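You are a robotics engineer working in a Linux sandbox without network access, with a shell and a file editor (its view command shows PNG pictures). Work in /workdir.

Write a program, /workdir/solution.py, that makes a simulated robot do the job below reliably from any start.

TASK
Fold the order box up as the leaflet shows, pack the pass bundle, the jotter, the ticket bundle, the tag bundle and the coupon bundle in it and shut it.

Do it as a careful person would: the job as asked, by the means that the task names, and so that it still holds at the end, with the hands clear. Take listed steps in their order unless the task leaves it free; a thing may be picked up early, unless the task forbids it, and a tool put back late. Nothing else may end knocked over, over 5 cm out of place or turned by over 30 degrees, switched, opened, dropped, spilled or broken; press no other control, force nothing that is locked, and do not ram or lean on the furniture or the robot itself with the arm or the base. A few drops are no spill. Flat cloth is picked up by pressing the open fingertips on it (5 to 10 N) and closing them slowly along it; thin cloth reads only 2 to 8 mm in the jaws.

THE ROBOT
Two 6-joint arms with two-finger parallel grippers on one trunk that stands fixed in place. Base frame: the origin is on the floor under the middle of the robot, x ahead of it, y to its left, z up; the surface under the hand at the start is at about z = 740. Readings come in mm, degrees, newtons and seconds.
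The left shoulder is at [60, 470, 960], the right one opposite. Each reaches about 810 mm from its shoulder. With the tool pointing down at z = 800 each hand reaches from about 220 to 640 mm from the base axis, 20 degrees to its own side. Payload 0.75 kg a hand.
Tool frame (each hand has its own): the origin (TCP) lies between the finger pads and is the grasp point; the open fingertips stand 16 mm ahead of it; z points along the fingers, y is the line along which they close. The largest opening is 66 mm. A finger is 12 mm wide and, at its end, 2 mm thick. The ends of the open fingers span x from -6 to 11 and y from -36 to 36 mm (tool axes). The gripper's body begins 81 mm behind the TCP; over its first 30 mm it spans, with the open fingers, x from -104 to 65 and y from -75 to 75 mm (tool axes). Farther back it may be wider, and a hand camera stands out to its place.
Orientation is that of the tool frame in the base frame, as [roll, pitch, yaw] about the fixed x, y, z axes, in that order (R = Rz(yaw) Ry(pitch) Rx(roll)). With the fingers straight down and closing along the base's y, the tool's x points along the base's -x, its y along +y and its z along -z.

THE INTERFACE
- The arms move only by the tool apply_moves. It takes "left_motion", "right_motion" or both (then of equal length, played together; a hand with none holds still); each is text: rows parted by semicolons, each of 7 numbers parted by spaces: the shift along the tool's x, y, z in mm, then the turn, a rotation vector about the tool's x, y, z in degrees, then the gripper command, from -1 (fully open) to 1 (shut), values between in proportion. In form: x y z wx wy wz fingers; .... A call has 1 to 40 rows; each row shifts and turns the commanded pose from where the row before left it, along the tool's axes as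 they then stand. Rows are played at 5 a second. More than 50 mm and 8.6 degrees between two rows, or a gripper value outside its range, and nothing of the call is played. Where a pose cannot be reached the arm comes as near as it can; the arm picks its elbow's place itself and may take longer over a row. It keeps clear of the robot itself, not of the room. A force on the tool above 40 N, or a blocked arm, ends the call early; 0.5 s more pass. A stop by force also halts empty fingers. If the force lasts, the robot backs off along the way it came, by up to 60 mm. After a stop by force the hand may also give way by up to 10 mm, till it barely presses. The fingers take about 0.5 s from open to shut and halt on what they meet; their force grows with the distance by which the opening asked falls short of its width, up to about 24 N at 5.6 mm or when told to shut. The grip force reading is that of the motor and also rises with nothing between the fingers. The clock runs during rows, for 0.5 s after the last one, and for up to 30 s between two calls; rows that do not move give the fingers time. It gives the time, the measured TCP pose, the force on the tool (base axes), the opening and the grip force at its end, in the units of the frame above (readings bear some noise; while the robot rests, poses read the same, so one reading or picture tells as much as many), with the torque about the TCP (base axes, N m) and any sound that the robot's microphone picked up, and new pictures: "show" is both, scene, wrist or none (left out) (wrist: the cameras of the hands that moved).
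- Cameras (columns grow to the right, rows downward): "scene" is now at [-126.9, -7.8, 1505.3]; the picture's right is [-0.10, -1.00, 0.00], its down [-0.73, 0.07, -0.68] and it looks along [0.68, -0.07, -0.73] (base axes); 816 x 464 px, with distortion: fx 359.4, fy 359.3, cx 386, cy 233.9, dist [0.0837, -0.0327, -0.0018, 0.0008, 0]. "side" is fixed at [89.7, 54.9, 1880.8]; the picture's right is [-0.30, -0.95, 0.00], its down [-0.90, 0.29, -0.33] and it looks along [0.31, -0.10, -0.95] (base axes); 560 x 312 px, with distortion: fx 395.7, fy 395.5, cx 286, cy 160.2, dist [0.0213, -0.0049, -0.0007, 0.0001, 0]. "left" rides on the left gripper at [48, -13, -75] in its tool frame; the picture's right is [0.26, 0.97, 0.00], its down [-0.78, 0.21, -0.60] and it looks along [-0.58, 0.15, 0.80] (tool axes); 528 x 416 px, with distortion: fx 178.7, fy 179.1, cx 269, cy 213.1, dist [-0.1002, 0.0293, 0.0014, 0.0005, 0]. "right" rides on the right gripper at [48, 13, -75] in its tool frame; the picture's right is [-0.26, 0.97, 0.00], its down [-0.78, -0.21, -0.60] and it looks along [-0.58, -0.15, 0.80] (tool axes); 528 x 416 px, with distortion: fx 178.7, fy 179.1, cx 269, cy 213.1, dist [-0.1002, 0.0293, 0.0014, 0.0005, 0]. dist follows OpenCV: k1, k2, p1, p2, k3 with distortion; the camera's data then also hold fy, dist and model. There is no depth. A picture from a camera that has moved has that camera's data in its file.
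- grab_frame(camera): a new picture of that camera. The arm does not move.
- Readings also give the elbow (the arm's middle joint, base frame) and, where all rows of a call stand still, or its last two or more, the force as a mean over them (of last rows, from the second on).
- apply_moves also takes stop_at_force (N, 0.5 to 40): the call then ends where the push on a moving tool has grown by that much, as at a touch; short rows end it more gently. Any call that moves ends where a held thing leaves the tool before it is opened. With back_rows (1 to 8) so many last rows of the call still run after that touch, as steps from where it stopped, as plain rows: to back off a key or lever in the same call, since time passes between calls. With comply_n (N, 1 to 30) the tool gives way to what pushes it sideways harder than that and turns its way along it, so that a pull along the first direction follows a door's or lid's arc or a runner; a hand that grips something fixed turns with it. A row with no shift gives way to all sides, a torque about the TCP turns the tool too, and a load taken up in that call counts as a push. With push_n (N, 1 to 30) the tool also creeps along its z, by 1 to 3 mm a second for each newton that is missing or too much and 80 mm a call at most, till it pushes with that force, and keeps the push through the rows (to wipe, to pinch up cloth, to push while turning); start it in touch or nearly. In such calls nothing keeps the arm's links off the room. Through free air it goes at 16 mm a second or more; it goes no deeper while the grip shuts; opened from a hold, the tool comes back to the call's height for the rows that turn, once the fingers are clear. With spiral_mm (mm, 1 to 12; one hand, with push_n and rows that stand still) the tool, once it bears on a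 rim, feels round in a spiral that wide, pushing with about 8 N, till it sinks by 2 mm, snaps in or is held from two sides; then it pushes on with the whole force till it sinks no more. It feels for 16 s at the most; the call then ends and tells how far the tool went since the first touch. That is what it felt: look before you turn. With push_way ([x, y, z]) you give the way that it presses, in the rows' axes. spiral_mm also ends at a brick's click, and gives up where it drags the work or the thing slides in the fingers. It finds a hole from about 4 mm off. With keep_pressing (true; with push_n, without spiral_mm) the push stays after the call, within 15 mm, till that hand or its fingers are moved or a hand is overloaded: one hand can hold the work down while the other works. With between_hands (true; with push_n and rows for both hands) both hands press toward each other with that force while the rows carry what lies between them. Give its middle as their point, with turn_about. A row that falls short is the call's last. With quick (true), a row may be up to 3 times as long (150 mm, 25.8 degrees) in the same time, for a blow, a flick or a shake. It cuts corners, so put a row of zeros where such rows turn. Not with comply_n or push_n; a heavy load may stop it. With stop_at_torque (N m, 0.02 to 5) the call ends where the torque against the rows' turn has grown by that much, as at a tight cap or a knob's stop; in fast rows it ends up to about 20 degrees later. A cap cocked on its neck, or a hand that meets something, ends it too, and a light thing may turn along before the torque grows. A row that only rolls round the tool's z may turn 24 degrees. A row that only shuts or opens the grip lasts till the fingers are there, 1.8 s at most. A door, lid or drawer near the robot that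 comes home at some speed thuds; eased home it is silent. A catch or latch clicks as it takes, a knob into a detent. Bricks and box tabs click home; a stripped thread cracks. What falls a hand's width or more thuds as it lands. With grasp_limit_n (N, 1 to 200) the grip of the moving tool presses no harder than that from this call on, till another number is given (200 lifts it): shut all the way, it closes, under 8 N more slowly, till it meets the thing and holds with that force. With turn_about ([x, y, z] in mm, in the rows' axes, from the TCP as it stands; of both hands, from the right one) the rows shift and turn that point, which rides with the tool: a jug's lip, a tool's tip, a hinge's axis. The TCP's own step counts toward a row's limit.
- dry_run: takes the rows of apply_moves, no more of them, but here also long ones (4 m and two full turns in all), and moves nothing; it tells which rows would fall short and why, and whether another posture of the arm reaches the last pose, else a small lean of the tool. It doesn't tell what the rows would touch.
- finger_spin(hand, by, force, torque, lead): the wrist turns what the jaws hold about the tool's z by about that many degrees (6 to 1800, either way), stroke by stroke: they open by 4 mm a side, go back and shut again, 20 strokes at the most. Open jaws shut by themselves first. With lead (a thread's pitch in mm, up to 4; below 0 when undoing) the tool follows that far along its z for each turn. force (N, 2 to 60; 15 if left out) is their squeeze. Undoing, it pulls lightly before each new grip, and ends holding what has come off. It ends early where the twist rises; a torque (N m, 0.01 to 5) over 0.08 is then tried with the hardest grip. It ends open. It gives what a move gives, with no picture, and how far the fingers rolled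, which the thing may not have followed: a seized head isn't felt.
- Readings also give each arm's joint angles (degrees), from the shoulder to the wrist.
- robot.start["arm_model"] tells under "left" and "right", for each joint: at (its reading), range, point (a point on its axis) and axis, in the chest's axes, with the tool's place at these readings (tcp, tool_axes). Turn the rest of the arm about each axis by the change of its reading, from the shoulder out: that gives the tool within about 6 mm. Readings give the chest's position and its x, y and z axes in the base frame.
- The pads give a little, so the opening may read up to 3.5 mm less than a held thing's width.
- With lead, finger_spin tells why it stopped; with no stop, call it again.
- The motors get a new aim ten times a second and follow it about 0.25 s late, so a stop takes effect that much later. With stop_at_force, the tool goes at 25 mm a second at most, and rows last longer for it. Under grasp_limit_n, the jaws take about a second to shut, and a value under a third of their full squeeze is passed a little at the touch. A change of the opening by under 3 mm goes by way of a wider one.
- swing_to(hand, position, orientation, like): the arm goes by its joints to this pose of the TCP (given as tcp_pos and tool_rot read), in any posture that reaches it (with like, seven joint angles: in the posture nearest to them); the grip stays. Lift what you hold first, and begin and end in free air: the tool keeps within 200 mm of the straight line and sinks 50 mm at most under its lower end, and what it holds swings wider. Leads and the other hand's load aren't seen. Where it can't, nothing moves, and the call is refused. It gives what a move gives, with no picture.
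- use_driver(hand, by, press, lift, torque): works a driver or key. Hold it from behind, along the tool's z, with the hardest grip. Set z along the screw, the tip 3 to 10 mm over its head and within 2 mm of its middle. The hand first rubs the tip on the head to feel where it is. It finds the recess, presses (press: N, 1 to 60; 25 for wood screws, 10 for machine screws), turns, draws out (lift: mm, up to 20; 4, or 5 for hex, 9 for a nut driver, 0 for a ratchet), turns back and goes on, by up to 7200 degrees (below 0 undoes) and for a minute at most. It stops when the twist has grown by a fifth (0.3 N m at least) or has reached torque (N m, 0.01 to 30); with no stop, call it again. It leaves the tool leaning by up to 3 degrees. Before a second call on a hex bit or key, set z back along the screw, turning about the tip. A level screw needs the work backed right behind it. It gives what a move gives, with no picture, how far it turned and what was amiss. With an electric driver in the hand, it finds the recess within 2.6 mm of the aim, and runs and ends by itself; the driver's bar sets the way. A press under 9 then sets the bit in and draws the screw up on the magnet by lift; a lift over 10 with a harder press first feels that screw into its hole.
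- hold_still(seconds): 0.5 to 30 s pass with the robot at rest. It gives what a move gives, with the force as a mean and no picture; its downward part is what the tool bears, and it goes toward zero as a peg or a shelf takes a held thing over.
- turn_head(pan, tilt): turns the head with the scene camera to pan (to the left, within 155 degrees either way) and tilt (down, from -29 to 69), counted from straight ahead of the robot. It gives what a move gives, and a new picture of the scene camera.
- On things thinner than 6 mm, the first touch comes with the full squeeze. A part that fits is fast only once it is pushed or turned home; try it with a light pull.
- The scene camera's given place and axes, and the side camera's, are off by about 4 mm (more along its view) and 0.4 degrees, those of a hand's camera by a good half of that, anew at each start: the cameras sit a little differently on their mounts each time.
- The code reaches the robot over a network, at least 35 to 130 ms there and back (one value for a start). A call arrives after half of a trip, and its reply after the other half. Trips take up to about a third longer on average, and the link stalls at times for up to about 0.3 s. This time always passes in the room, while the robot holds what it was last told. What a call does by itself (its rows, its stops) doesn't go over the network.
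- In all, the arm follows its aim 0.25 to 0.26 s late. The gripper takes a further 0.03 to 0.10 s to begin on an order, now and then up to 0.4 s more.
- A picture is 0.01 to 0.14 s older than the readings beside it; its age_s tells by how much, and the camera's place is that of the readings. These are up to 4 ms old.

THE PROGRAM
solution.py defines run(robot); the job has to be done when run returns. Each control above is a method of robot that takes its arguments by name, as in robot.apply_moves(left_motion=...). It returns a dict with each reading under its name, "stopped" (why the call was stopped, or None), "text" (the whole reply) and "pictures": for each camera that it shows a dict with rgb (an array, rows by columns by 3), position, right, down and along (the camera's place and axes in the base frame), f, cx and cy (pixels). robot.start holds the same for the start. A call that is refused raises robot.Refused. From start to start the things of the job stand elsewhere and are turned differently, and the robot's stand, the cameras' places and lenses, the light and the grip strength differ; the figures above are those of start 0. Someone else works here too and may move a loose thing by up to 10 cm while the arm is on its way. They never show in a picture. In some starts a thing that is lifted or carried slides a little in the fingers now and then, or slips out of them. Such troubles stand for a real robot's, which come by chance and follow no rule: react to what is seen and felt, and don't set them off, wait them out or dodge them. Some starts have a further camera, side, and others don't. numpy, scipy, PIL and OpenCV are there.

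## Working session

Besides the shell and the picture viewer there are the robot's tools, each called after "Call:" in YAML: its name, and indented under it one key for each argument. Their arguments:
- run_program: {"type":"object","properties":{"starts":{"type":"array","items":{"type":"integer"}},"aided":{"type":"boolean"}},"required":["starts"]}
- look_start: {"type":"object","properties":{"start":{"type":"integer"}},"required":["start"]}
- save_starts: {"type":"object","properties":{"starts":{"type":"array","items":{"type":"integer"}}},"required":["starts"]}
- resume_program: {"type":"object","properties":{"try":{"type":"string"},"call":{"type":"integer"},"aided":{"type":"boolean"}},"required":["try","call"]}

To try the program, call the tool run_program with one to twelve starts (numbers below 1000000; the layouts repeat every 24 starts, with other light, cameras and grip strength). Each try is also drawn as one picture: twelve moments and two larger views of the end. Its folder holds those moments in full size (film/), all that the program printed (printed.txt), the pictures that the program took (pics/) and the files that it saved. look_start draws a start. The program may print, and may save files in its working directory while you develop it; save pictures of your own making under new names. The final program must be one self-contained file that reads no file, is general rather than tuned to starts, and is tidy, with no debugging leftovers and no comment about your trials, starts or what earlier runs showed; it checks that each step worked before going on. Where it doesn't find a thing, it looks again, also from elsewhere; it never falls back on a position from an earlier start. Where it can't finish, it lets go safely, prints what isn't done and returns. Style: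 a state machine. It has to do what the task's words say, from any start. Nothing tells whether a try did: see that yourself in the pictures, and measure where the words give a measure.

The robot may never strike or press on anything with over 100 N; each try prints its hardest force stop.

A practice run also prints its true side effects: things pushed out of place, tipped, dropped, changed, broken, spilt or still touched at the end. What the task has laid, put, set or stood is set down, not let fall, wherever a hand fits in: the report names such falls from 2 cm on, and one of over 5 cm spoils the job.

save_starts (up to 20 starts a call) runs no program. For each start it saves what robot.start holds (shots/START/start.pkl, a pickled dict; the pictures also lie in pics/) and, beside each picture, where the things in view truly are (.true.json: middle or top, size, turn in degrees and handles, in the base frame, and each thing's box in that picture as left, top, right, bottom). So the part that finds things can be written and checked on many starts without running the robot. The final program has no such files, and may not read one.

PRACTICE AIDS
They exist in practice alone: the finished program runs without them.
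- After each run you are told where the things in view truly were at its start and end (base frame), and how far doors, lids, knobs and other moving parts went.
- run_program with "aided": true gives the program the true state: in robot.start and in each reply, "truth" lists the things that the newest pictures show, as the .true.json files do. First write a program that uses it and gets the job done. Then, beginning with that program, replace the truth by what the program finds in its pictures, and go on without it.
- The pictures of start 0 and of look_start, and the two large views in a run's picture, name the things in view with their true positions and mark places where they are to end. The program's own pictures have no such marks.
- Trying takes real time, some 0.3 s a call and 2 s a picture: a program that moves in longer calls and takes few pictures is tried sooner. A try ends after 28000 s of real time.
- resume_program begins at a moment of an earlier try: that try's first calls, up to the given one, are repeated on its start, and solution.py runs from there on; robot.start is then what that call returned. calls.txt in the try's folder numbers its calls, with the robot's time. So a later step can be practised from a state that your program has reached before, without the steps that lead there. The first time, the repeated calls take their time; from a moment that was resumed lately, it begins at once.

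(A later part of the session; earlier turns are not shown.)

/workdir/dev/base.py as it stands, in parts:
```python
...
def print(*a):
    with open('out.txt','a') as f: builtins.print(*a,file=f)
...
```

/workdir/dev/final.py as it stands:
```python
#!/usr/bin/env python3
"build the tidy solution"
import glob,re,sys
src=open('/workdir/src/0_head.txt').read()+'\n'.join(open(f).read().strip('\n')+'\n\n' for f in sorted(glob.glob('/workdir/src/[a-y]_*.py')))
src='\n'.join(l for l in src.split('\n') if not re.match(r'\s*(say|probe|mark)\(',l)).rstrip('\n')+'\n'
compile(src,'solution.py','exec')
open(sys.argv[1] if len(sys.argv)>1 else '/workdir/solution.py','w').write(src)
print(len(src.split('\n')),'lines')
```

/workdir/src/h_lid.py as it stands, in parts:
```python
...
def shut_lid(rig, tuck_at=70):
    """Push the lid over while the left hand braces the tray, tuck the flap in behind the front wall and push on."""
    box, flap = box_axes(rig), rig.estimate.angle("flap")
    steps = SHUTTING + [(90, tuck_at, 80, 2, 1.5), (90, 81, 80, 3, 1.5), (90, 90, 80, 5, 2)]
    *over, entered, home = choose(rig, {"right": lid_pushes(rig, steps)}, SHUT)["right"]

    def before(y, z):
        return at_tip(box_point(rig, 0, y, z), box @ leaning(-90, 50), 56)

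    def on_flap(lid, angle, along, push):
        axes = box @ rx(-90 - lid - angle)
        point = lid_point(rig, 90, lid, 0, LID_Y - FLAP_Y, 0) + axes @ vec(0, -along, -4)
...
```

```bash
cd /workdir && cat src/g_fold.py; python3 -m pyflakes --version; python3 -c "import pylint" ; python3 -c "import vulture"
```

```text
# ------------------------------------------------------------------ folding

FULL_GRIP = 200
CREASE = 0.004 / 176        # N m per degree for each mm of a crease
SET_FROM, SET_SHARE = 12, 0.55      # a crease keeps this share of what it is bent beyond that angle
HELD_SHARE = 0.64                   # and this share where it is held for a while
BASE_SPOTS = {hand: [(0, 0, 55 * s), (1, -20, 70 * s), (2, 0, 110 * s)] for hand, s in SIDE_OF.items()}
LID_SPOTS = [(0, 0, -160), (2, 0, -150), (4, 0, -125)]

Fold = namedtuple("Fold", "hand along width length squeeze aim least spots")
FOLDS = {
    ("side", NEAR): Fold("right", -55, 51.1, 176, 12, 90, 86, BASE_SPOTS["left"]),
    ("side", FAR): Fold("left", 60, 51.1, 176, 12, 90, 86, BASE_SPOTS["right"]),
    "top": Fold("left", 0, 55.9, 176, 7.5, 76, 55, BASE_SPOTS["right"]),
    ("wing", NEAR): Fold("right", -250, 43.4, 165, 12, 95, 88, LID_SPOTS),
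    ("wing", FAR): Fold("right", -250, 43.4, 165, 12, 95, 88, LID_SPOTS),
    "flap": Fold("right", 0, 43.3, 174, 12, 55, 42, LID_SPOTS),
}
EARS = [("ear", side, end) for end in (FRONT, BACK) for side in (NEAR, FAR)]
UPRIGHT = 82
FRONT_SHUT = {"front": 90, "top": 90, "inner": 90}
FRONT_SPRUNG = [dict(zip(FRONT_SHUT, angles)) for angles in ((50, 66, 48), (50, 33, 72), (45, 70, 5), (25, 60, 5))]


def hinge_frame(rig, name, along):
    """A point on the crease, and the directions outward, along the crease and up off the parent."""
    panel = PANELS[name]
    axes, origin = rig.estimate.frames()[panel.parent]
    axis = axes @ panel.axis
    return origin + axes @ (panel.hinge + abs(panel.axis) * along), np.cross(axes[:, 2], axis), axis, axes[:, 2]


def raised(rig, name):
    """How far the panel's free end stands up from its parent."""
    return rig.estimate.angle(name) + (rig.estimate.angle("inner") if name == "top" else 0)


def holds(rig, hand, spots, drag=(0, 0, 0), force=23):
    """Ways to press the open fingertips on the flat card at one of the spots (cost, x, y)."""
    ways = []
    for (cost, x, y), lean, swivel in product(spots, (10, 20, 30, 38), (0, -20, 20, -40, 40)):
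        point = box_point(rig, x, y, CARD)
        pose = resting_on(point, leaning(heading(hand, point) + swivel, lean), 56, force)
        ways.append((cost + abs(lean - 20) / 5 + abs(swivel) / 15, [pose, pose.but(force=pose.force + drag)]))
    return ways


def pinches(rig, name):
    """Ways to stand one fingertip behind the crease, pinch the flat panel's edge with the other and tip it up."""
    fold = FOLDS[name]
    inset = 6.0 if fold.width > 50 else 8.0
    span = fold.width + inset
    hinge, out, axis, _ = hinge_frame(rig, name, fold.along)

    def way(flip, pitch):
        foot = hinge - out * inset + UP * (CARD / 2 + 5 * abs(np.sin(pitch * RAD)))

        def pose(tilt, gap, force=0, height=0):
            axes = turn(axis * tilt) @ pointing(out * flip, out * pitch)
            return at_tip(foot + UP * height, axes, min(gap, WIDEST), -flip, (0, 0, -force))
        level = -2.6 / span / RAD + (rig.heel if name == "top" else 0)
        return [pose(level, span + 5, 19), pose(level, span - 7, 19).but(out * 3),
                pose(level - 1, span + 5, 19), pose(level - 1, span - 7, 19).but(out * 3),
                pose(36, span - 7, 19).but(out * 1.5), pose(36, span + 7, 5), pose(36, span + 7, 0, 20)]

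    return [(abs(pitch) / 3, way(flip, pitch)) for flip in (1, -1) for pitch in (0, 8, -8, 16, -16)]


def pinch_up(rig, name):
    """Bend a flat panel up far enough to get a fingertip under its edge."""
    hand = FOLDS[name].hand
    _, out, axis, _ = hinge_frame(rig, name, 0)
    ways = choose(rig, {hand: pinches(rig, name)})
    take_places(rig, ways)
    say("  pinch", name, rig.shortfall(hand) @ box_axes(rig), "tq %.2f" % (rig.reply[hand + "_torque"] @ axis))
    _, pinch, lower, lower_pinch, tip, *leaving = ways[hand]
    outer_tip_floats = rig.reply[hand + "_torque"] @ axis < -0.2
    if outer_tip_floats and name != "top":
        rig.move({hand: [lower]})
        pinch = lower_pinch
    rig.move({hand: [pinch.but(gap=pinch.gap - 8)]}, wait=2, grasp_limit_n=FOLDS[name].squeeze)
    say("  pinched", rig.shortfall(hand) @ box_axes(rig), rig.reply[hand + "_finger_gap"], rig.reply[hand + "_grip_force"])
    if name == "top" and rig.shortfall(hand) @ out < -4.5:
        rig.heel += 1
        raise Trouble("the inner fingertip slid onto the inner wall")
    rig.outcomes = [{name: 10}]
    rig.pinches += 1
    rig.move({hand: [tip.but(gap=tip.gap - 8)]})
    say("  tipped", rig.reply[hand + "_finger_gap"], rig.reply[hand + "_grip_force"])
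    probe(rig, (hand,), "tipped")
    rig.move({hand: leaving}, grasp_limit_n=FULL_GRIP)


def sweeps(rig, name, peak, overlap=11):
    """Ways to carry a raised panel over with the pad of the outer finger."""
    fold = FOLDS[name]
    hinge, out, axis, up = hinge_frame(rig, name, fold.along)
    start = raised(rig, name)

    def way(flip, pitch):
        axes = pointing(out * flip, out * pitch)
        poses = []
        for angle in np.linspace(start, peak, 2 + int((peak - start) / 9)):
            radial, inward = (turn(axis * angle) @ v for v in (out, up))
            strain = angle - max(start, SET_SHARE * (angle - SET_FROM))
            force = inward * 1000 * CREASE * fold.length * strain / (fold.width - overlap / 2)
            force -= radial * np.interp(angle, (50, 90), (4, 0))
            point = hinge - inward * CARD / 2
            point += radial * fold.width - up * overlap if angle < 90 else radial * (fold.width - overlap)
            point[2] = max(point[2], TABLE + 1.5 + 5 * abs(axes[2, 0]))
            poses.append(at_tip(point, axes, WIDEST, flip, force))
        return [poses[0].but(out * 6, force=(0, 0, 0))] + poses

    return [(abs(pitch) / 4, way(flip, pitch)) for flip in (1, -1) for pitch in (0, 10, -10, 20, -20, 30, -30)]


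def fold_over(rig, name):
    """Fold a raised panel over beyond its angle and hold it there till the crease has set."""
    fold = FOLDS[name]
    hand, holder = fold.hand, OTHER[fold.hand]
    start, peak = raised(rig, name), SET_FROM + fold.aim / HELD_SHARE
    if start > 0.8 * fold.aim:
        peak = min(rig.peaks.get(name, peak) + (fold.aim - start) / HELD_SHARE, 170)
    outward = hinge_frame(rig, name, 0)[1]
    ways = choose(rig, {hand: sweeps(rig, name, peak), holder: holds(rig, holder, fold.spots, 3 * outward)})
    poses = ways[hand]
    take_places(rig, ways)
    ears = {ear: -14 for ear in EARS if PANELS[ear].parent == name}
    rig.outcomes = [{name: angle, **ears} for angle in (fold.aim, fold.aim / 2, 5)]
    if name == "top":
        rig.outcomes.append({"top": 4, "inner": fold.aim})
    rig.peaks[name], rig.pinches = peak, 0
    rig.move({hand: poses[1:], holder: ways[holder][1:]}, speed=8)
    for wait in (3, 3, 25):
        say("  fold", name, round(peak), "short", rig.shortfall(hand) @ box_axes(rig))
        rig.trim(hand, 1)
        rig.move({hand: poses[-1:]}, wait=wait)
    say("  at peak", rig.shortfall(hand) @ box_axes(rig), rig.reply[hand + "_wrist_force"])
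    probe(rig, (hand,), "peak")
    rig.arms[hand].trim[:] = 0
    back = int(len(poses) * max(fold.aim - 25 - start, 0) / (peak - start))
    rig.move({hand: [pose.but(force=(0, 0, 0)) for pose in poses[back:][::-1]], holder: ways[holder][:1]}, speed=10)
    let_go(rig, holder)


def ear_start(rig, name):
    """Where to grip an ear: folding the side wall leaves it splayed by up to 35 degrees."""
    return rig.estimate.angle(name) if rig.estimate.angle(name) > 10 else -17


def ear_turns(rig, name, radius=36):
    """Ways to take an ear between the fingers from above and turn it about its crease."""
    _, side, end = name
    box = box_axes(rig)
    start = ear_start(rig, name)
    hinge = box_point(rig, side * (SIDE_X + 1), end * EAR_Y, 22)

    def way(flip, pitch, lean, peak):
        def pose(angle, gap):
            turned = box @ rz(side * end * angle)
            axes = ry(-lean) @ turned @ pointing((flip, 0, 0), (pitch, 0, 0))
            return at_tip(hinge + turned @ vec(0, end * radius, 0), axes, gap)
        first = pose(start, 44)
        return [hover(first, 42), first, *[pose(angle, 0) for angle in np.linspace(start, peak, 20)],
                pose(110, 0), pose(84, 0), pose(84, 24)]

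    return [(abs(pitch) / 3 + lean + (148 - peak), way(flip, pitch, lean, peak))
            for flip in (1, -1) for pitch in (0, 10, -10) for lean in (0, 3, 6) for peak in (148, 142)]


def turn_ear(rig, name):
    """Turn an ear in beyond its angle and hold it there till the crease has set.

    An ear is hard to see against the card behind it, so the fingers' opening tells where it is.
    """
    def expect(angle):
        rig.outcomes = [{name: angle, side: rig.estimate.angle(side)}]

    def check_grip():
        say("  ear", name, rig.reply[hand + "_finger_gap"])
        if rig.reply[hand + "_finger_gap"] < 0.8:
            raise Trouble("the fingers do not hold the ear")

    hand, side = "left" if name[2] == FRONT else "right", PANELS[name].parent
    holder = OTHER[hand]
    ways = choose(rig, {hand: ear_turns(rig, name), holder: holds(rig, holder, BASE_SPOTS[holder])})
    _, astride, grip, *turning, back, upright, opened = ways[hand]
    take_places(rig, ways, {hand: 3})
    expect((ear_start(rig, name) + 70) % 150 - 25)
    rig.move({hand: [astride, grip]}, speed=5, wait=2)
    check_grip()
    expect(20)
    rig.move({hand: turning}, spin=7, wait=25)
    check_grip()
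    expect(83)
    rig.peaks[name] = 145
    rig.move({hand: [back, upright]}, spin=7)
    release(rig, hand, opened, hover(opened, 45))
    let_go(rig, holder)


def front_lifts(rig, x=55, peak=58, depth=22):
    """Ways to take the upright inner wall between the fingers and lift the front wall by it."""
    box, (axes, origin) = box_axes(rig), rig.estimate.frames()["inner"]
    hinge = box_point(rig, x, WALL_Y, CARD / 2)
    foot = (origin + axes @ vec(x, INNER_Y - 4, 0) - hinge) @ box
    front = rig.estimate.angle("front")
    bend = rig.estimate.angle("top") + rig.estimate.angle("inner")

    def way(flip, pitch, last):
        def pose(angle, gap):
            slope = np.interp(angle, (front, peak), (front + bend, last))
            point = rx(angle - front) @ foot + rx(slope) @ vec(0, INNER_END - INNER_Y + 4 - depth, 0)
            return at_tip(hinge + box @ point, box @ rx(slope - 90) @ pointing((0, flip, 0), (0, pitch, 0)), gap)
        return [pose(front, 40), *[pose(angle, 0) for angle in np.linspace(front, peak, 7)],
                pose(peak / 2, 0), pose(peak / 2, 36)]

    return [(abs(pitch) / 3 + (120 - last) / 3, way(flip, pitch, last))
            for flip in (1, -1) for pitch in (0, 10, 20) for last in (120, 110, 100)]


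def lift_front(rig):
    """Bend the front wall up far enough to get a fingertip under it."""
    ways = choose(rig, {"left": front_lifts(rig), "right": holds(rig, "right", [(0, -25, -10), (4, -25, -25)])})
    poses = ways["left"]
    take_places(rig, ways, {"left": 35})
    creases = {name: rig.estimate.angle(name) for name in ("top", "inner")}
    rig.outcomes = [{"front": angle, **creases} for angle in (27, 5)]
    rig.move({"left": poses[1:2]}, wait=2)
    if rig.reply["left_finger_gap"] < 0.8:
        raise Trouble("the fingers missed the inner wall")
    rig.move({"left": poses[2:-2]}, speed=8, wait=15)
    probe(rig, ("right",), "lifted")
    rig.move({"left": poses[-2:-1]}, speed=8)
    release(rig, "left", poses[-1], hover(poses[-1], 40))
    let_go(rig, "right")


def front_rolls(rig, x=30):
    """Ways to push the front wall upright, turn the inner wall down, squeeze both together and let go.

    The places (y, z) are those of the inner fingertip.
    """
    box = box_axes(rig)

    def way(flip, pitch):
        def pose(y, z, tilt, gap, push=0, down=0):
            axes = box @ rx(-tilt) @ pointing((0, flip, 0), (0, pitch, 0))
            return at_tip(box_point(rig, x, y, z), axes, gap, -flip, box @ vec(0, -push, -down))
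        return [pose(170, 48, 50, 44), pose(145, 50, 50, 44, 1), pose(125, 57, 50, 44, 2), pose(108, 63, 50, 44, 3),
                pose(87, 69, 50, 44, 4), pose(64, 72, 50, 44, 5), pose(55, 62, 37, 47, 4), pose(52, 51, 24, 45, 3, 3),
                pose(55, 39, 12, 39, 3, 4), pose(61, 29, 3, 32, 2, 4), pose(68, 23, 0, 25, 2, 3), pose(88, 21, 0, 0, 1, 1),
                pose(68, 11, 0, 25, 2, 2), pose(88, 10, 0, 0, 1, 1), pose(61, 14, 0, 56)]

    return [(abs(pitch - 10) / 3, way(flip, pitch)) for flip in (1, -1) for pitch in (0, 10, 20)]


def press_top(rig, holding, x=-70):
    """While the left hand holds the doubled front wall lightly, go round it with the right and press the tabs home from above."""
    point = box_point(rig, x, WALL_Y - 5, WALL_HEIGHT + CARD + 1) - rig.shortfall("left") * (1, 1, 0)
    start, corner = hover(rig.goal("right"), 70), box_point(rig, x - 15, -45, 0)[:2]

    def way(lean, pitch, swivel):
        press = resting_on(point, box_axes(rig) @ ry(-pitch) @ leaning(90, lean) @ rz(swivel), 0, 8)
        return [start, *transit("right", start, hover(press), [corner]), press]

    presses = [(abs(lean - 20) / 4 + abs(swivel) / 10, way(lean, pitch, swivel))
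               for lean, pitch, swivel in product((10, 20, 30), (0, 10, 20), (0, 20, -20))]
    *route, press = choose(rig, {"left": [(0, [holding])], "right": presses}, FRONT_SHUT)["right"]
    let_go(rig, "right")
    rig.move({"right": route}, speed=20)
    rig.trim("right")
    rig.move({"right": [hover(press, 0), press]}, speed=4)
    rig.move({"right": [press.but(force=(0, 0, -force)) for force in range(10, 27, 2)]})
    for force in (26, 28, 30, 30):
        if rig.clicks < 2:
            rig.move({"right": [press.but(force=(0, 0, -force))]}, wait=8)
    probe(rig, ("right",), "seat")
    rig.move({"left": [holding.but(gap=24, force=(0, 0, 0))]}, wait=2, grasp_limit_n=FULL_GRIP)
    rig.move({"right": [press.but(force=(0, 0, -26))]}, wait=35)
    say("  pressed", rig.reply["right_wrist_force"], rig.shortfall("right"))
    probe(rig, ("right",), "held")
    rig.move({"right": [press, *route[::-1]]}, speed=20)


def lock_front(rig):
    """Raise the front wall over the ears, turn the inner wall down behind them and squeeze till its tabs click home."""
    ways = choose(rig, {"left": front_rolls(rig), "right": holds(rig, "right", [(0, 10, -45), (2, 0, -55)])}, FRONT_SHUT)
    _, *roll, high_open, high, low_open, low, free = ways["left"]
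    take_places(rig, ways)
    if rig.estimate.angle("front") < UPRIGHT:
        rig.clicks = 0
    caught = {name: 90 for name in (("side", NEAR), ("side", FAR), *EARS[:2])}
    rig.outcomes = [{**FRONT_SHUT, **caught}, *FRONT_SPRUNG]
    rig.move({"left": roll[:5]}, speed=7)
    probe(rig, ("right",), "risen")
    rig.move({"left": roll[5:]}, speed=5)
    probe(rig, ("right",), "rolled")
    draws = 0
    for opened, squeeze in [(high_open, high)] + [(low_open, low)] * 9:
        rig.move({"left": [opened, squeeze]}, speed=3, wait=5, grasp_limit_n=FULL_GRIP)
        gap = rig.reply["left_finger_gap"]
        say("  squeezed", gap, rig.reply["left_grip_force"], rig.shortfall("left") @ box_axes(rig), rig.clicks)
        if gap > 33:
            break
        if gap < 11:
            draws += 1
            draw = squeeze.but(-4 * UP, force=squeeze.force - 6 * UP)
            rig.move({"left": [draw]}, wait=2, grasp_limit_n=7)
            if rig.clicks >= 2 or draws == 2:
                press_top(rig, draw)
                break
            rig.move({"left": [draw.but(gap=13)]}, wait=2, grasp_limit_n=FULL_GRIP)
    say("  clicks", rig.clicks)
    let_go(rig, "right")
    release(rig, "left", free, hover(free, 60))

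python3.13: No module named pyflakes
Traceback (most recent call last):
  File "<string>", line 1, in <module>
    import pylint
ModuleNotFoundError: No module named 'pylint'
Traceback (most recent call last):
  File "<string>", line 1, in <module>
    import vulture
ModuleNotFoundError: No module named 'vulture'
```

```bash
cd /workdir && ls start0/pics pics | head -80 && ls runs | tail -8 && cat dev/r.sh dev/m.py
```

```text
pics:
a.png
all0.png
all1.png
b.png
l0.png
l13.png
l2.png
l4.png
m.png
m1.png

start0/pics:
000_left.json
000_left.png
000_right.json
000_right.png
000_scene.json
000_scene.png
000_side.json
000_side.png
078_start62
078_start63
078_start64
078_start65
078_start66
078_start67
078_start68
078_start69
#!/bin/bash
# r.sh RUN START [regex] [from] [n]
grep -E "${3:-.}" /workdir/runs/$1_start$2/out.txt | sed -E 's/Enf([6-9][0-9]) Eff[6-9][0-9] Enb[6-9][0-9] Efb[6-9][0-9]/E/g; s/Sn(8[6-9]|9[01]) Sf(8[6-9]|9[01])/SS/g; s/ +/ /g; s/\[ /[/g; s/ \]/]/g; s/ gap [0-9.]+ [0-9.]+ *$//' | tail -n +${4:-1} | head -${5:-60} | cut -c1-190
#!/usr/bin/env python3
"""m.py RUN name1 name2 ... : montage; scene pics are cropped"""
import sys,glob,os
from PIL import Image, ImageDraw
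run=sys.argv[1]
d=sorted(glob.glob(f'/workdir/runs/{int(run):03d}_*'))[0] if run.isdigit() else run
crop=(230,130,610,400); ims=[]; cols=3; S=(528,416)
for n in sorted(sys.argv[2:],key=lambda a:"=" not in a):
    if n.startswith('crop='): crop=tuple(map(int,n[5:].split(','))); continue
    if n.startswith('cols='): cols=int(n[5:]); continue
    if n.startswith('size='): S=tuple(map(int,n[5:].split(','))); continue
    k=n.rstrip('slrd'); 
    for ch in n[len(k):]:
        cam={'s':'scene','l':'left','r':'right','d':'side'}[ch]
        f=(glob.glob(f'{d}/**/c{int(k):03d}_{cam}.png',recursive=True)+['none'])[0]
        if not os.path.exists(f): print('no',f); continue
        im=Image.open(f).convert('RGB')
        if cam=='scene': im=im.crop(crop)
        elif cam in('left','right'): im=im.rotate(180)
        im=im.resize(S,Image.LANCZOS).point(lambda v:int(255*(v/255)**0.8))
        ImageDraw.Draw(im).text((3,3),f'{k} {cam}',fill=(255,0,0)); ims.append(im)
W=Image.new('RGB',(S[0]*min(cols,len(ims)),S[1]*((len(ims)+cols-1)//cols)))
for i,im in enumerate(ims): W.paste(im,(i%cols*S[0],i//cols*S[1]))
W.save('/workdir/pics/m.png')
```

View /workdir/start0/pics/000_scene.png

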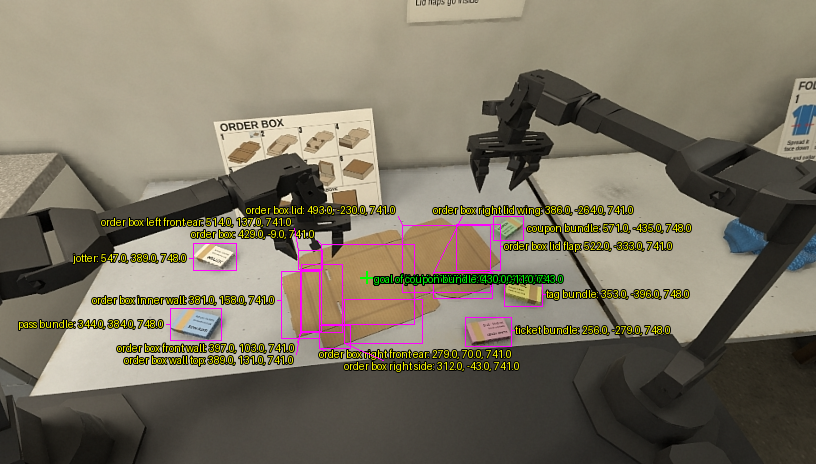

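View /workdir/pics/l0.png

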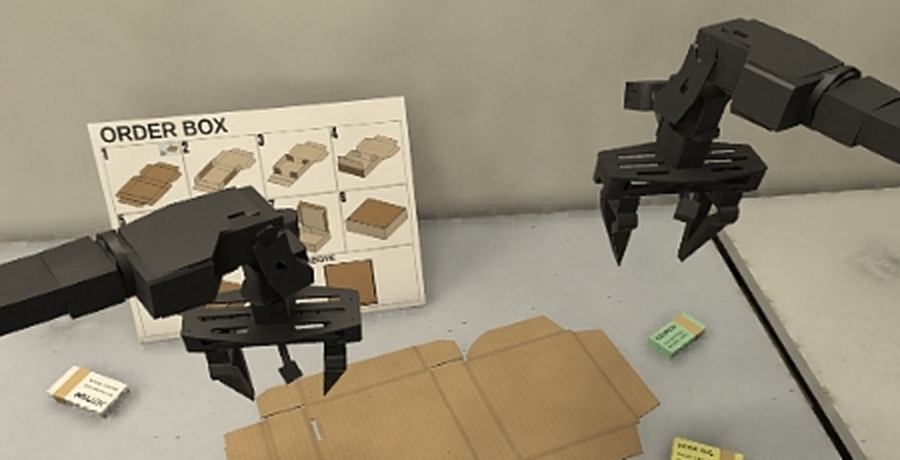

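```bash
cd /workdir && ls -la pics && ls runs/078_start58 runs/078_start58/film && ls runs/078_start58/pics | head -5 && ls shots | head -3 && ls shots/0 shots/0/pics
```

```text
total 12592
drwxr-xr-x 2 agent agent    4096 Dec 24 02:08 .
drwxr-xr-x 8 agent agent    4096 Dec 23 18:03 ..
-rw-r--r-- 1 agent agent  890733 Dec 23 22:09 a.png
-rw-r--r-- 1 agent agent 4051678 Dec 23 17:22 all0.png
-rw-r--r-- 1 agent agent 3957306 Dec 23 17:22 all1.png
-rw-r--r-- 1 agent agent 1469873 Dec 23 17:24 b.png
-rw-r--r-- 1 agent agent  389695 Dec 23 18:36 l0.png
-rw-r--r-- 1 agent agent  375835 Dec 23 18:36 l13.png
-rw-r--r-- 1 agent agent  349084 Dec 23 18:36 l2.png
-rw-r--r-- 1 agent agent  441223 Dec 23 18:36 l4.png
-rw-r--r-- 1 agent agent  759297 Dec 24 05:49 m.png
-rw-r--r-- 1 agent agent  179941 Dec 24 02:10 m1.png
runs/078_start58:
c004_scene.png
c007_left.png
c010_left.png
c013_left.png
c016_left.png
c019_left.png
c021_scene.png
c024_right.png
c027_right.png
c030_right.png
c033_right.png
c036_right.png
c038_scene.png
c040_scene.png
c042_right.png
c051_scene.png
c052_left.png
c053_right.png
c055_scene.png
c057_right.png
c062_right.png
c069_right.png
c071_right.png
c076_right.png
c083_right.png
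c085_right.png
c090_right.png
c097_right.png
c099_scene.png
c105_scene.png
c106_left.png
c107_right.png
c109_scene.png
c115_scene.png
c116_left.png
c117_right.png
c119_scene.png
c125_scene.png
c126_left.png
c127_right.png
c129_scene.png
c138_scene.png
c139_left.png
c140_right.png
c142_scene.png
c148_scene.png
c149_left.png
c150_right.png
c152_scene.png
c158_scene.png
c159_left.png
c160_right.png
c162_scene.png
c168_scene.png
c169_left.png
c170_right.png
c172_scene.png
c178_scene.png
c179_left.png
c180_right.png
c182_scene.png
c188_scene.png
c189_left.png
c190_right.png
c192_scene.png
c198_scene.png
c199_left.png
c200_right.png
c202_scene.png
c209_scene.png
c210_left.png
c211_right.png
c213_scene.png
c219_scene.png
c220_left.png
c221_right.png
c223_scene.png
c232_scene.png
c233_left.png
c234_right.png
c236_scene.png
c242_scene.png
c243_left.png
c244_right.png
c246_scene.png
c256_scene.png
c257_left.png
c258_right.png
c260_scene.png
c270_scene.png
c271_left.png
c272_right.png
c274_scene.png
c284_scene.png
c285_left.png
c286_right.png
c288_scene.png
c298_scene.png
c299_left.png
c300_right.png
c302_scene.png
c308_scene.png
c309_left.png
c310_right.png
c312_scene.png
c321_scene.png
c322_left.png
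c323_right.png
c325_scene.png
c334_scene.png
c335_left.png
c336_right.png
c338_scene.png
c361_scene.png
c362_left.png
c363_right.png
c365_scene.png
c371_scene.png
c372_left.png
c373_right.png
c375_scene.png
c381_scene.png
c382_left.png
c383_right.png
c385_scene.png
c394_scene.png
c395_left.png
c396_right.png
c398_scene.png
c405_scene.png
c406_left.png
c407_right.png
c409_scene.png
c418_scene.png
c419_left.png
c420_right.png
c422_scene.png
c429_scene.png
c430_left.png
c431_right.png
c433_scene.png
c442_scene.png
c443_left.png
c444_right.png
c446_scene.png
c456_scene.png
c457_left.png
c458_right.png
c460_scene.png
c469_scene.png
c470_left.png
c471_right.png
c473_scene.png
c481_scene.png
c482_left.png
c483_right.png
c486_scene.png
c496_scene.png
c497_left.png
c498_right.png
c500_left.png
c505_left.png
c507_scene.png
c513_left.png
c515_left.png
c520_left.png
c522_scene.png
c528_left.png
c530_right.png
c535_right.png
c537_scene.png
c543_right.png
c545_right.png
c550_right.png
c552_scene.png
c558_right.png
c560_right.png
c565_right.png
c567_scene.png
c573_right.png
c576_scene.png
c586_scene.png
c587_left.png
c588_right.png
c590_scene.png
c602_scene.png
c603_left.png
c604_right.png
calls.txt
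film
film.png
log.pkl
marks.pkl
out.txt
pics
printed.txt
solution.py

runs/078_start58/film:
00_0s.png
01_155s.png
02_380s.png
03_522s.png
04_626s.png
05_715s.png
06_794s.png
07_907s.png
08_971s.png
09_1040s.png
10_1129s.png
11_1173s.png
000_left.json
000_left.png
000_right.json
000_right.png
000_scene.json
0
1
10
shots/0:
pics
start.pkl

shots/0/pics:
000_left.json
000_left.png
000_left.true.json
000_right.json
000_right.png
000_right.true.json
000_scene.json
000_scene.png
000_scene.true.json
000_side.json
000_side.png
000_side.true.json
```

```bash
cd /workdir && python3 -c "
from PIL import Image
import glob
a=Image.open('runs/078_start58/c004_scene.png').convert('RGB'); print(a.size)
W=Image.new('RGB',(1500,1000))
W.paste(a.resize((816,464)),(0,0))
for i,n in enumerate(['c007_left','c016_left']):
    W.paste(Image.open('runs/078_start58/%s.png'%n).convert('RGB').rotate(180),(i*540,480))
W.save('pics/m.png')"; ls runs | sed 's/_start.*//' | uniq | head -8; ls runs/00[1-3]*/ | head -60
```

```text
(816, 464)
002
004
005
006
007
008
009
010
pics
```

View /workdir/pics/b.png

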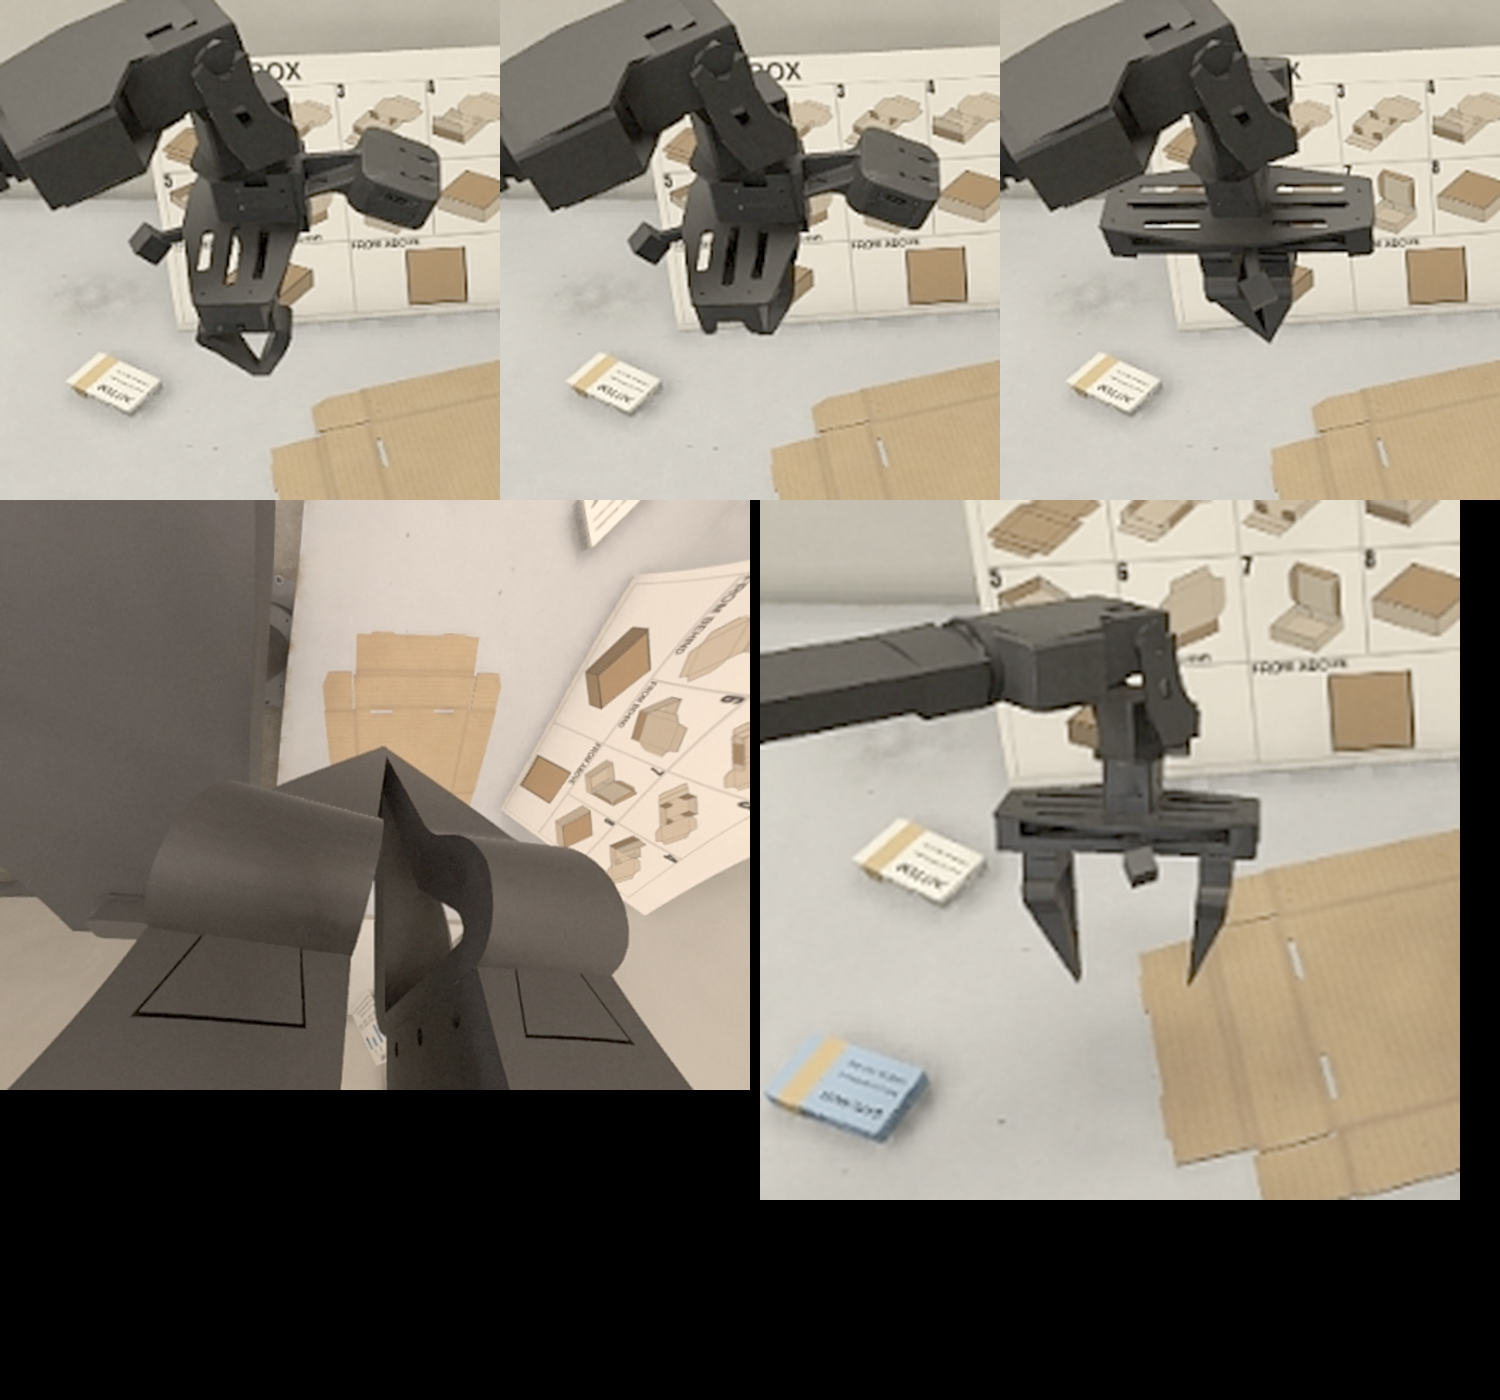

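```bash
cd /workdir && cp -r src dev/src_078 && cat > dev/lint.py <<'EOF'
#!/usr/bin/env python3
"unused globals, locals, parameters, attributes and undefined names in a file"
import ast,sys,builtins,symtable
src=open(sys.argv[1]).read(); tree=ast.parse(src)
loads={n.id for n in ast.walk(tree) if isinstance(n,ast.Name) and isinstance(n.ctx,ast.Load)}
attrs={n.attr for n in ast.walk(tree) if isinstance(n,ast.Attribute) and isinstance(n.ctx,ast.Load)}
top=symtable.symtable(src,'s','exec')
defined={s.get_name() for s in top.get_symbols() if s.is_assigned() or s.is_imported() or s.is_namespace()}
print('unused globals',sorted(defined-loads-{'run'}))
def walk(t):
    for s in t.get_symbols():
        if s.is_global() and s.get_name() not in defined and not hasattr(builtins,s.get_name()): print('undefined',s.get_name(),'in',t.get_name())
    for c in t.get_children(): walk(c)
walk(top)
for f in ast.walk(tree):
    if isinstance(f,ast.FunctionDef):
        used={n.id for n in ast.walk(f) if isinstance(n,ast.Name) and isinstance(n.ctx,ast.Load)}
        st={n.id for n in ast.walk(f) if isinstance(n,ast.Name) and isinstance(n.ctx,ast.Store)}|{a.arg for a in f.args.args}
        if st-used-{'_','self'}: print('unused in',f.name,st-used-{'_','self'})
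    if isinstance(f,ast.ClassDef):
        for m in f.body:
            if isinstance(m,ast.FunctionDef) and m.name not in attrs and not m.name.startswith('__'): print('method?',f.name,m.name)
print('unused attrs',{n.attr for n in ast.walk(tree) if isinstance(n,ast.Attribute) and isinstance(n.ctx,ast.Store)}-attrs)
print('longest line',max(map(len,src.split('\n'))), 'over 125:',sum(len(l)>125 for l in src.split('\n')))
EOF
python3 - <<'EOF'
import re
p='/workdir/src/h_lid.py'; s=open(p).read()
s=s.replace("(90, 81, 80, 3, 1.5), (90, 90, 80, 5, 2)]","(90, 81, 80, 3, 1.5), (90, 91, 85, 6, 2)]"); open(p,'w').write(s)
p='/workdir/src/e_plan.py'; s=open(p).read()
open(p,'w').write(s)
EOF
python3 dev/final.py /tmp/fin.py && python3 dev/lint.py /tmp/fin.py; cat dev/harness.py dev/b.py dev/full.py dev/part.py
```

```text
1988 lines
unused globals []
method? Job survey
method? Job decide
method? Job slide
method? Job work
method? Job inspect
method? Job recover
method? Job finish
method? Job give_up
unused attrs set()
longest line 130 over 125: 6
import builtins, pickle, base64, traceback
np.set_printoptions(precision=1,suppress=True,linewidth=200)
def say(*a):
    with open('out.txt','a') as f: builtins.print(*a,file=f)
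VERBOSE=False
SHORT={'front':'F','top':'T','inner':'I','back':'B','lid':'L','flap':'P',('side',-1):'Sn',('side',1):'Sf',('wing',-1):'Wn',('wing',1):'Wf',('ear',-1,1):'Enf',('ear',1,1):'Eff',('ear',-1,-1):'Enb',('ear',1,-1):'Efb'}
TSHORT={'front wall':'F','wall top':'T','inner wall':'I','back wall':'B','lid':'L','lid flap':'P','right side':'Sn','left side':'Sf','right lid wing':'Wn','left lid wing':'Wf','right front ear':'Enf','left front ear':'Eff','right back ear':'Enb','left back ear':'Efb'}
def describe(E): return '(%.0f %.0f %.1f) '%tuple(E.x[:3])+' '.join('%s%.0f'%(k,E.angle(n)) for n,k in SHORT.items() if abs(E.angle(n))>1.5)
def true_state(g,only=None):
    th=g.robot.truth; b=th.get('order box')
    if not th: return ''
    if b and 'order box lid' in th and 'order box back wall' not in th:
        l=th['order box lid']; c=(np.array(l['centre'])-b['centre'])@rz(b['yaw']+180); Bs=np.arange(-5,100,0.5)
        miss=np.hypot(-91.5-51.1*np.cos(Bs*RAD)-86.5*np.cos((Bs+l['now'])*RAD)-c[1],0.5+51.1*np.sin(Bs*RAD)+86.5*np.sin((Bs+l['now'])*RAD)-c[2])
        th=dict(th); th['order box back wall']={'now':Bs[miss.argmin()]}
    return '|| '+(('(%.0f %.0f %.0f%s) '%(*b['centre'][:2],wrap(b['yaw']+180),' tilt%d'%b['tilt'] if b['tilt'] else '')) if b else '')+' '.join('%s%.0f'%(k,th['order box '+n]['now']) for n,k in TSHORT.items() if 'order box '+n in th and abs(th['order box '+n]['now'])>1.5)
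class Logged:
    def __init__(s,robot): s.r=robot; s.start=robot.start; s.Refused=robot.Refused; s.n=0; s.rig=None; s.last=robot.start; s.truth={}
    def __getattr__(s,name):
        fn=getattr(s.r,name)
        def call(**kw):
            r=fn(**kw); s.n+=1
            if 'left_tcp_pos' in r: s.last=r
            d={k:v for k,v in {**s.last,**r}.items() if k!='pictures'}; d['n']=s.n; d['cams']={}; d['call']=name
            for c,p in (r.get('pictures') or {}).items():
                cv2.imwrite('c%03d_%s.png'%(s.n,c),p['rgb'][...,::-1]); d['cams'][c]={k:v for k,v in p.items() if k!='rgb'}
            g=s.rig; d['x']=g.estimate.x.copy(); d['outcomes']=g.outcomes
            if d['cams']: d['cov']=g.estimate.cov.astype(np.float32)
            d['goal']={h:a.goal and vars(a.goal) for h,a in g.arms.items()}; d['cmd']={h:a.command for h,a in g.arms.items()}
            with open('log.pkl','ab') as f: pickle.dump(d,f)
            extra=[l[:200] for l in r['text'].split('\n') if not l.startswith(('stops so far','t:','left_','right_','chest','head','left joints','right joints','stopped'))]
            if name!='grab_frame' and (VERBOSE or r['stopped'] or extra):
              for h in HANDS:
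                if h+'_motion' in kw or kw.get('hand')==h:
                    p,R,_=g.estimate.arm(h,joint_angles(h,*read_pose(r,h))); go=g.arms[h].goal; B=rz(g.estimate.x[2]); o=vec(*g.estimate.x[:2],TABLE)
                    if go: say(s.n,'t%.0f'%r['t'],h[0],'tip',(p+R@tip_offset(0,0)-o)@B,'err',(p-go.position)@B,'%.1f'%np.linalg.norm(rotvec(R@go.axes.T)),'F',np.array(r[h+'_wrist_force'])@B,'gap',r[h+'_finger_gap'],r[h+'_grip_force'],(r['stopped'] or '')[:70],extra or '')
            if r.get('pictures') and 'truth' in r:
                t=r['truth']; th={x['name']:x for x in (t['things'] if isinstance(t,dict) else t)}; s.truth.update(th); b=th.get('order box')
            return r
        return call
def mark(g,name,memo=None):
    st=dict(n=g.robot.n,name=name,x=g.estimate.x,cov=g.estimate.cov,memo=memo,packed=list(g.packed),focus=g.focus,peaks=g.peaks,clicks=g.clicks,bundles={n:vars(b) for n,b in g.bundles.items()},reply={k:v for k,v in g.reply.items() if k!='pictures'},arms={h:dict(goal=a.goal and vars(a.goal),command=a.command,strain=a.strain,drag=a.drag) for h,a in g.arms.items()})
    with open('marks.pkl','ab') as f: pickle.dump(st,f)
    say('== MARK',name,'call',g.robot.n,'t',g.reply['t'],describe(g.estimate),true_state(g))
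def restore(g):
    st=pickle.loads(base64.b64decode(RESUME)); g.robot.n=st['n']; g.estimate.x=st['x']; g.estimate.cov=st['cov']; g.reply=g.robot.last=st['reply']
    for h,a in st['arms'].items():
        vars(g.arms[h]).update(a); g.arms[h].goal=a['goal'] and Pose(**a['goal'])
    for n,b in st.get('bundles',{}).items(): g.bundles[n]=Bundle(n,b['place'],b['floor'])
    g.packed=st.get('packed',[]); g.focus=st.get('focus',0); g.peaks=st.get('peaks',{}); g.clicks=st.get('clicks',0)
    for a in g.arms.values(): a.adrift=False
    return st
def run(robot):
    L=Logged(robot); g=Rig(L); L.rig=g
    st=restore(g) if RESUME else None
    try: experiment(g,st)
    except Exception: say(traceback.format_exc()[-900:])
def clearance(pl,pr):
    S=[]
    for p in (pl,pr):
        l=np.vstack([hand_spheres(p.gap),(50,0,-80,26)]); S.append(np.c_[p.position+l[:,:3]@p.axes.T,l[:,3]])
    return (np.linalg.norm(S[0][:,None,:3]-S[1][None,:,:3],axis=2)-S[0][:,3:]-S[1][:,3]).min()
def probe(g,cams=('scene','left','right'),tag=''):
    if 'truth' not in g.robot.start: return
    g.robot.truth.clear()
    for c in cams: g.view(c)
    say('   PROBE',tag,g.robot.n,true_state(g))
def errs(g,name,place):
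    t=g.robot.truth.get(name)
    if not t: return ''
    return 'off %s %.0f z%.0f tilt %s'%((place[:2]-t['centre'][:2])@rz(t['yaw'])[:2,:2],wrap(place[2]-t['yaw']),t['centre'][2]-748,t['tilt'])
#!/usr/bin/env python3
"b.py EXP.py [run markname]"
import sys,glob,os,base64; sys.path.insert(0,'/workdir/dev')
from v import *
res=None
if len(sys.argv)>2:
    d=rundir(sys.argv[2]); ms=[]
    with open(d+'/marks.pkl','rb') as f:
        while True:
            try: ms.append(pickle.load(f))
            except EOFError: break
    m=[m for m in ms if m['name']==sys.argv[3] or str(m['n'])==sys.argv[3]][-1]; res=base64.b64encode(pickle.dumps(m)).decode(); print('resume',os.path.basename(d),m['n'])
src=''.join(open(f).read() for f in sorted(glob.glob('/workdir/src/[a-y]_*.py')))+'RESUME=%r\n'%(res,)+open('/workdir/dev/harness.py').read()+open('/workdir/dev/'+sys.argv[1]).read()
compile(src,'solution.py','exec')
open('/workdir/solution.py','w').write(src)
def experiment(g,st):
    job=Job(g)
    if st: job.stages=job.stages[len(job.stages)-st['memo']-EXTRA:]; job.calibrated=True
    job.run('decide' if st else 'survey')
EXTRA=0
def experiment(g,st):
    job=Job(g)
    if st: job.stages=job.stages[len(job.stages)-st['memo']:]; job.calibrated=True
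    job.stages=job.stages[:COUNT]; swept=globals()['swept_by']
    job.run('decide' if st else 'survey')
COUNT=1
```

```bash
cd /workdir && python3 dev/final.py && cp solution.py dev/final_079.py && cp -r src dev/src_079 && grep -nE "say\(|probe\(|mark\(|open\(|truth" solution.py
```

```text
1988 lines
```

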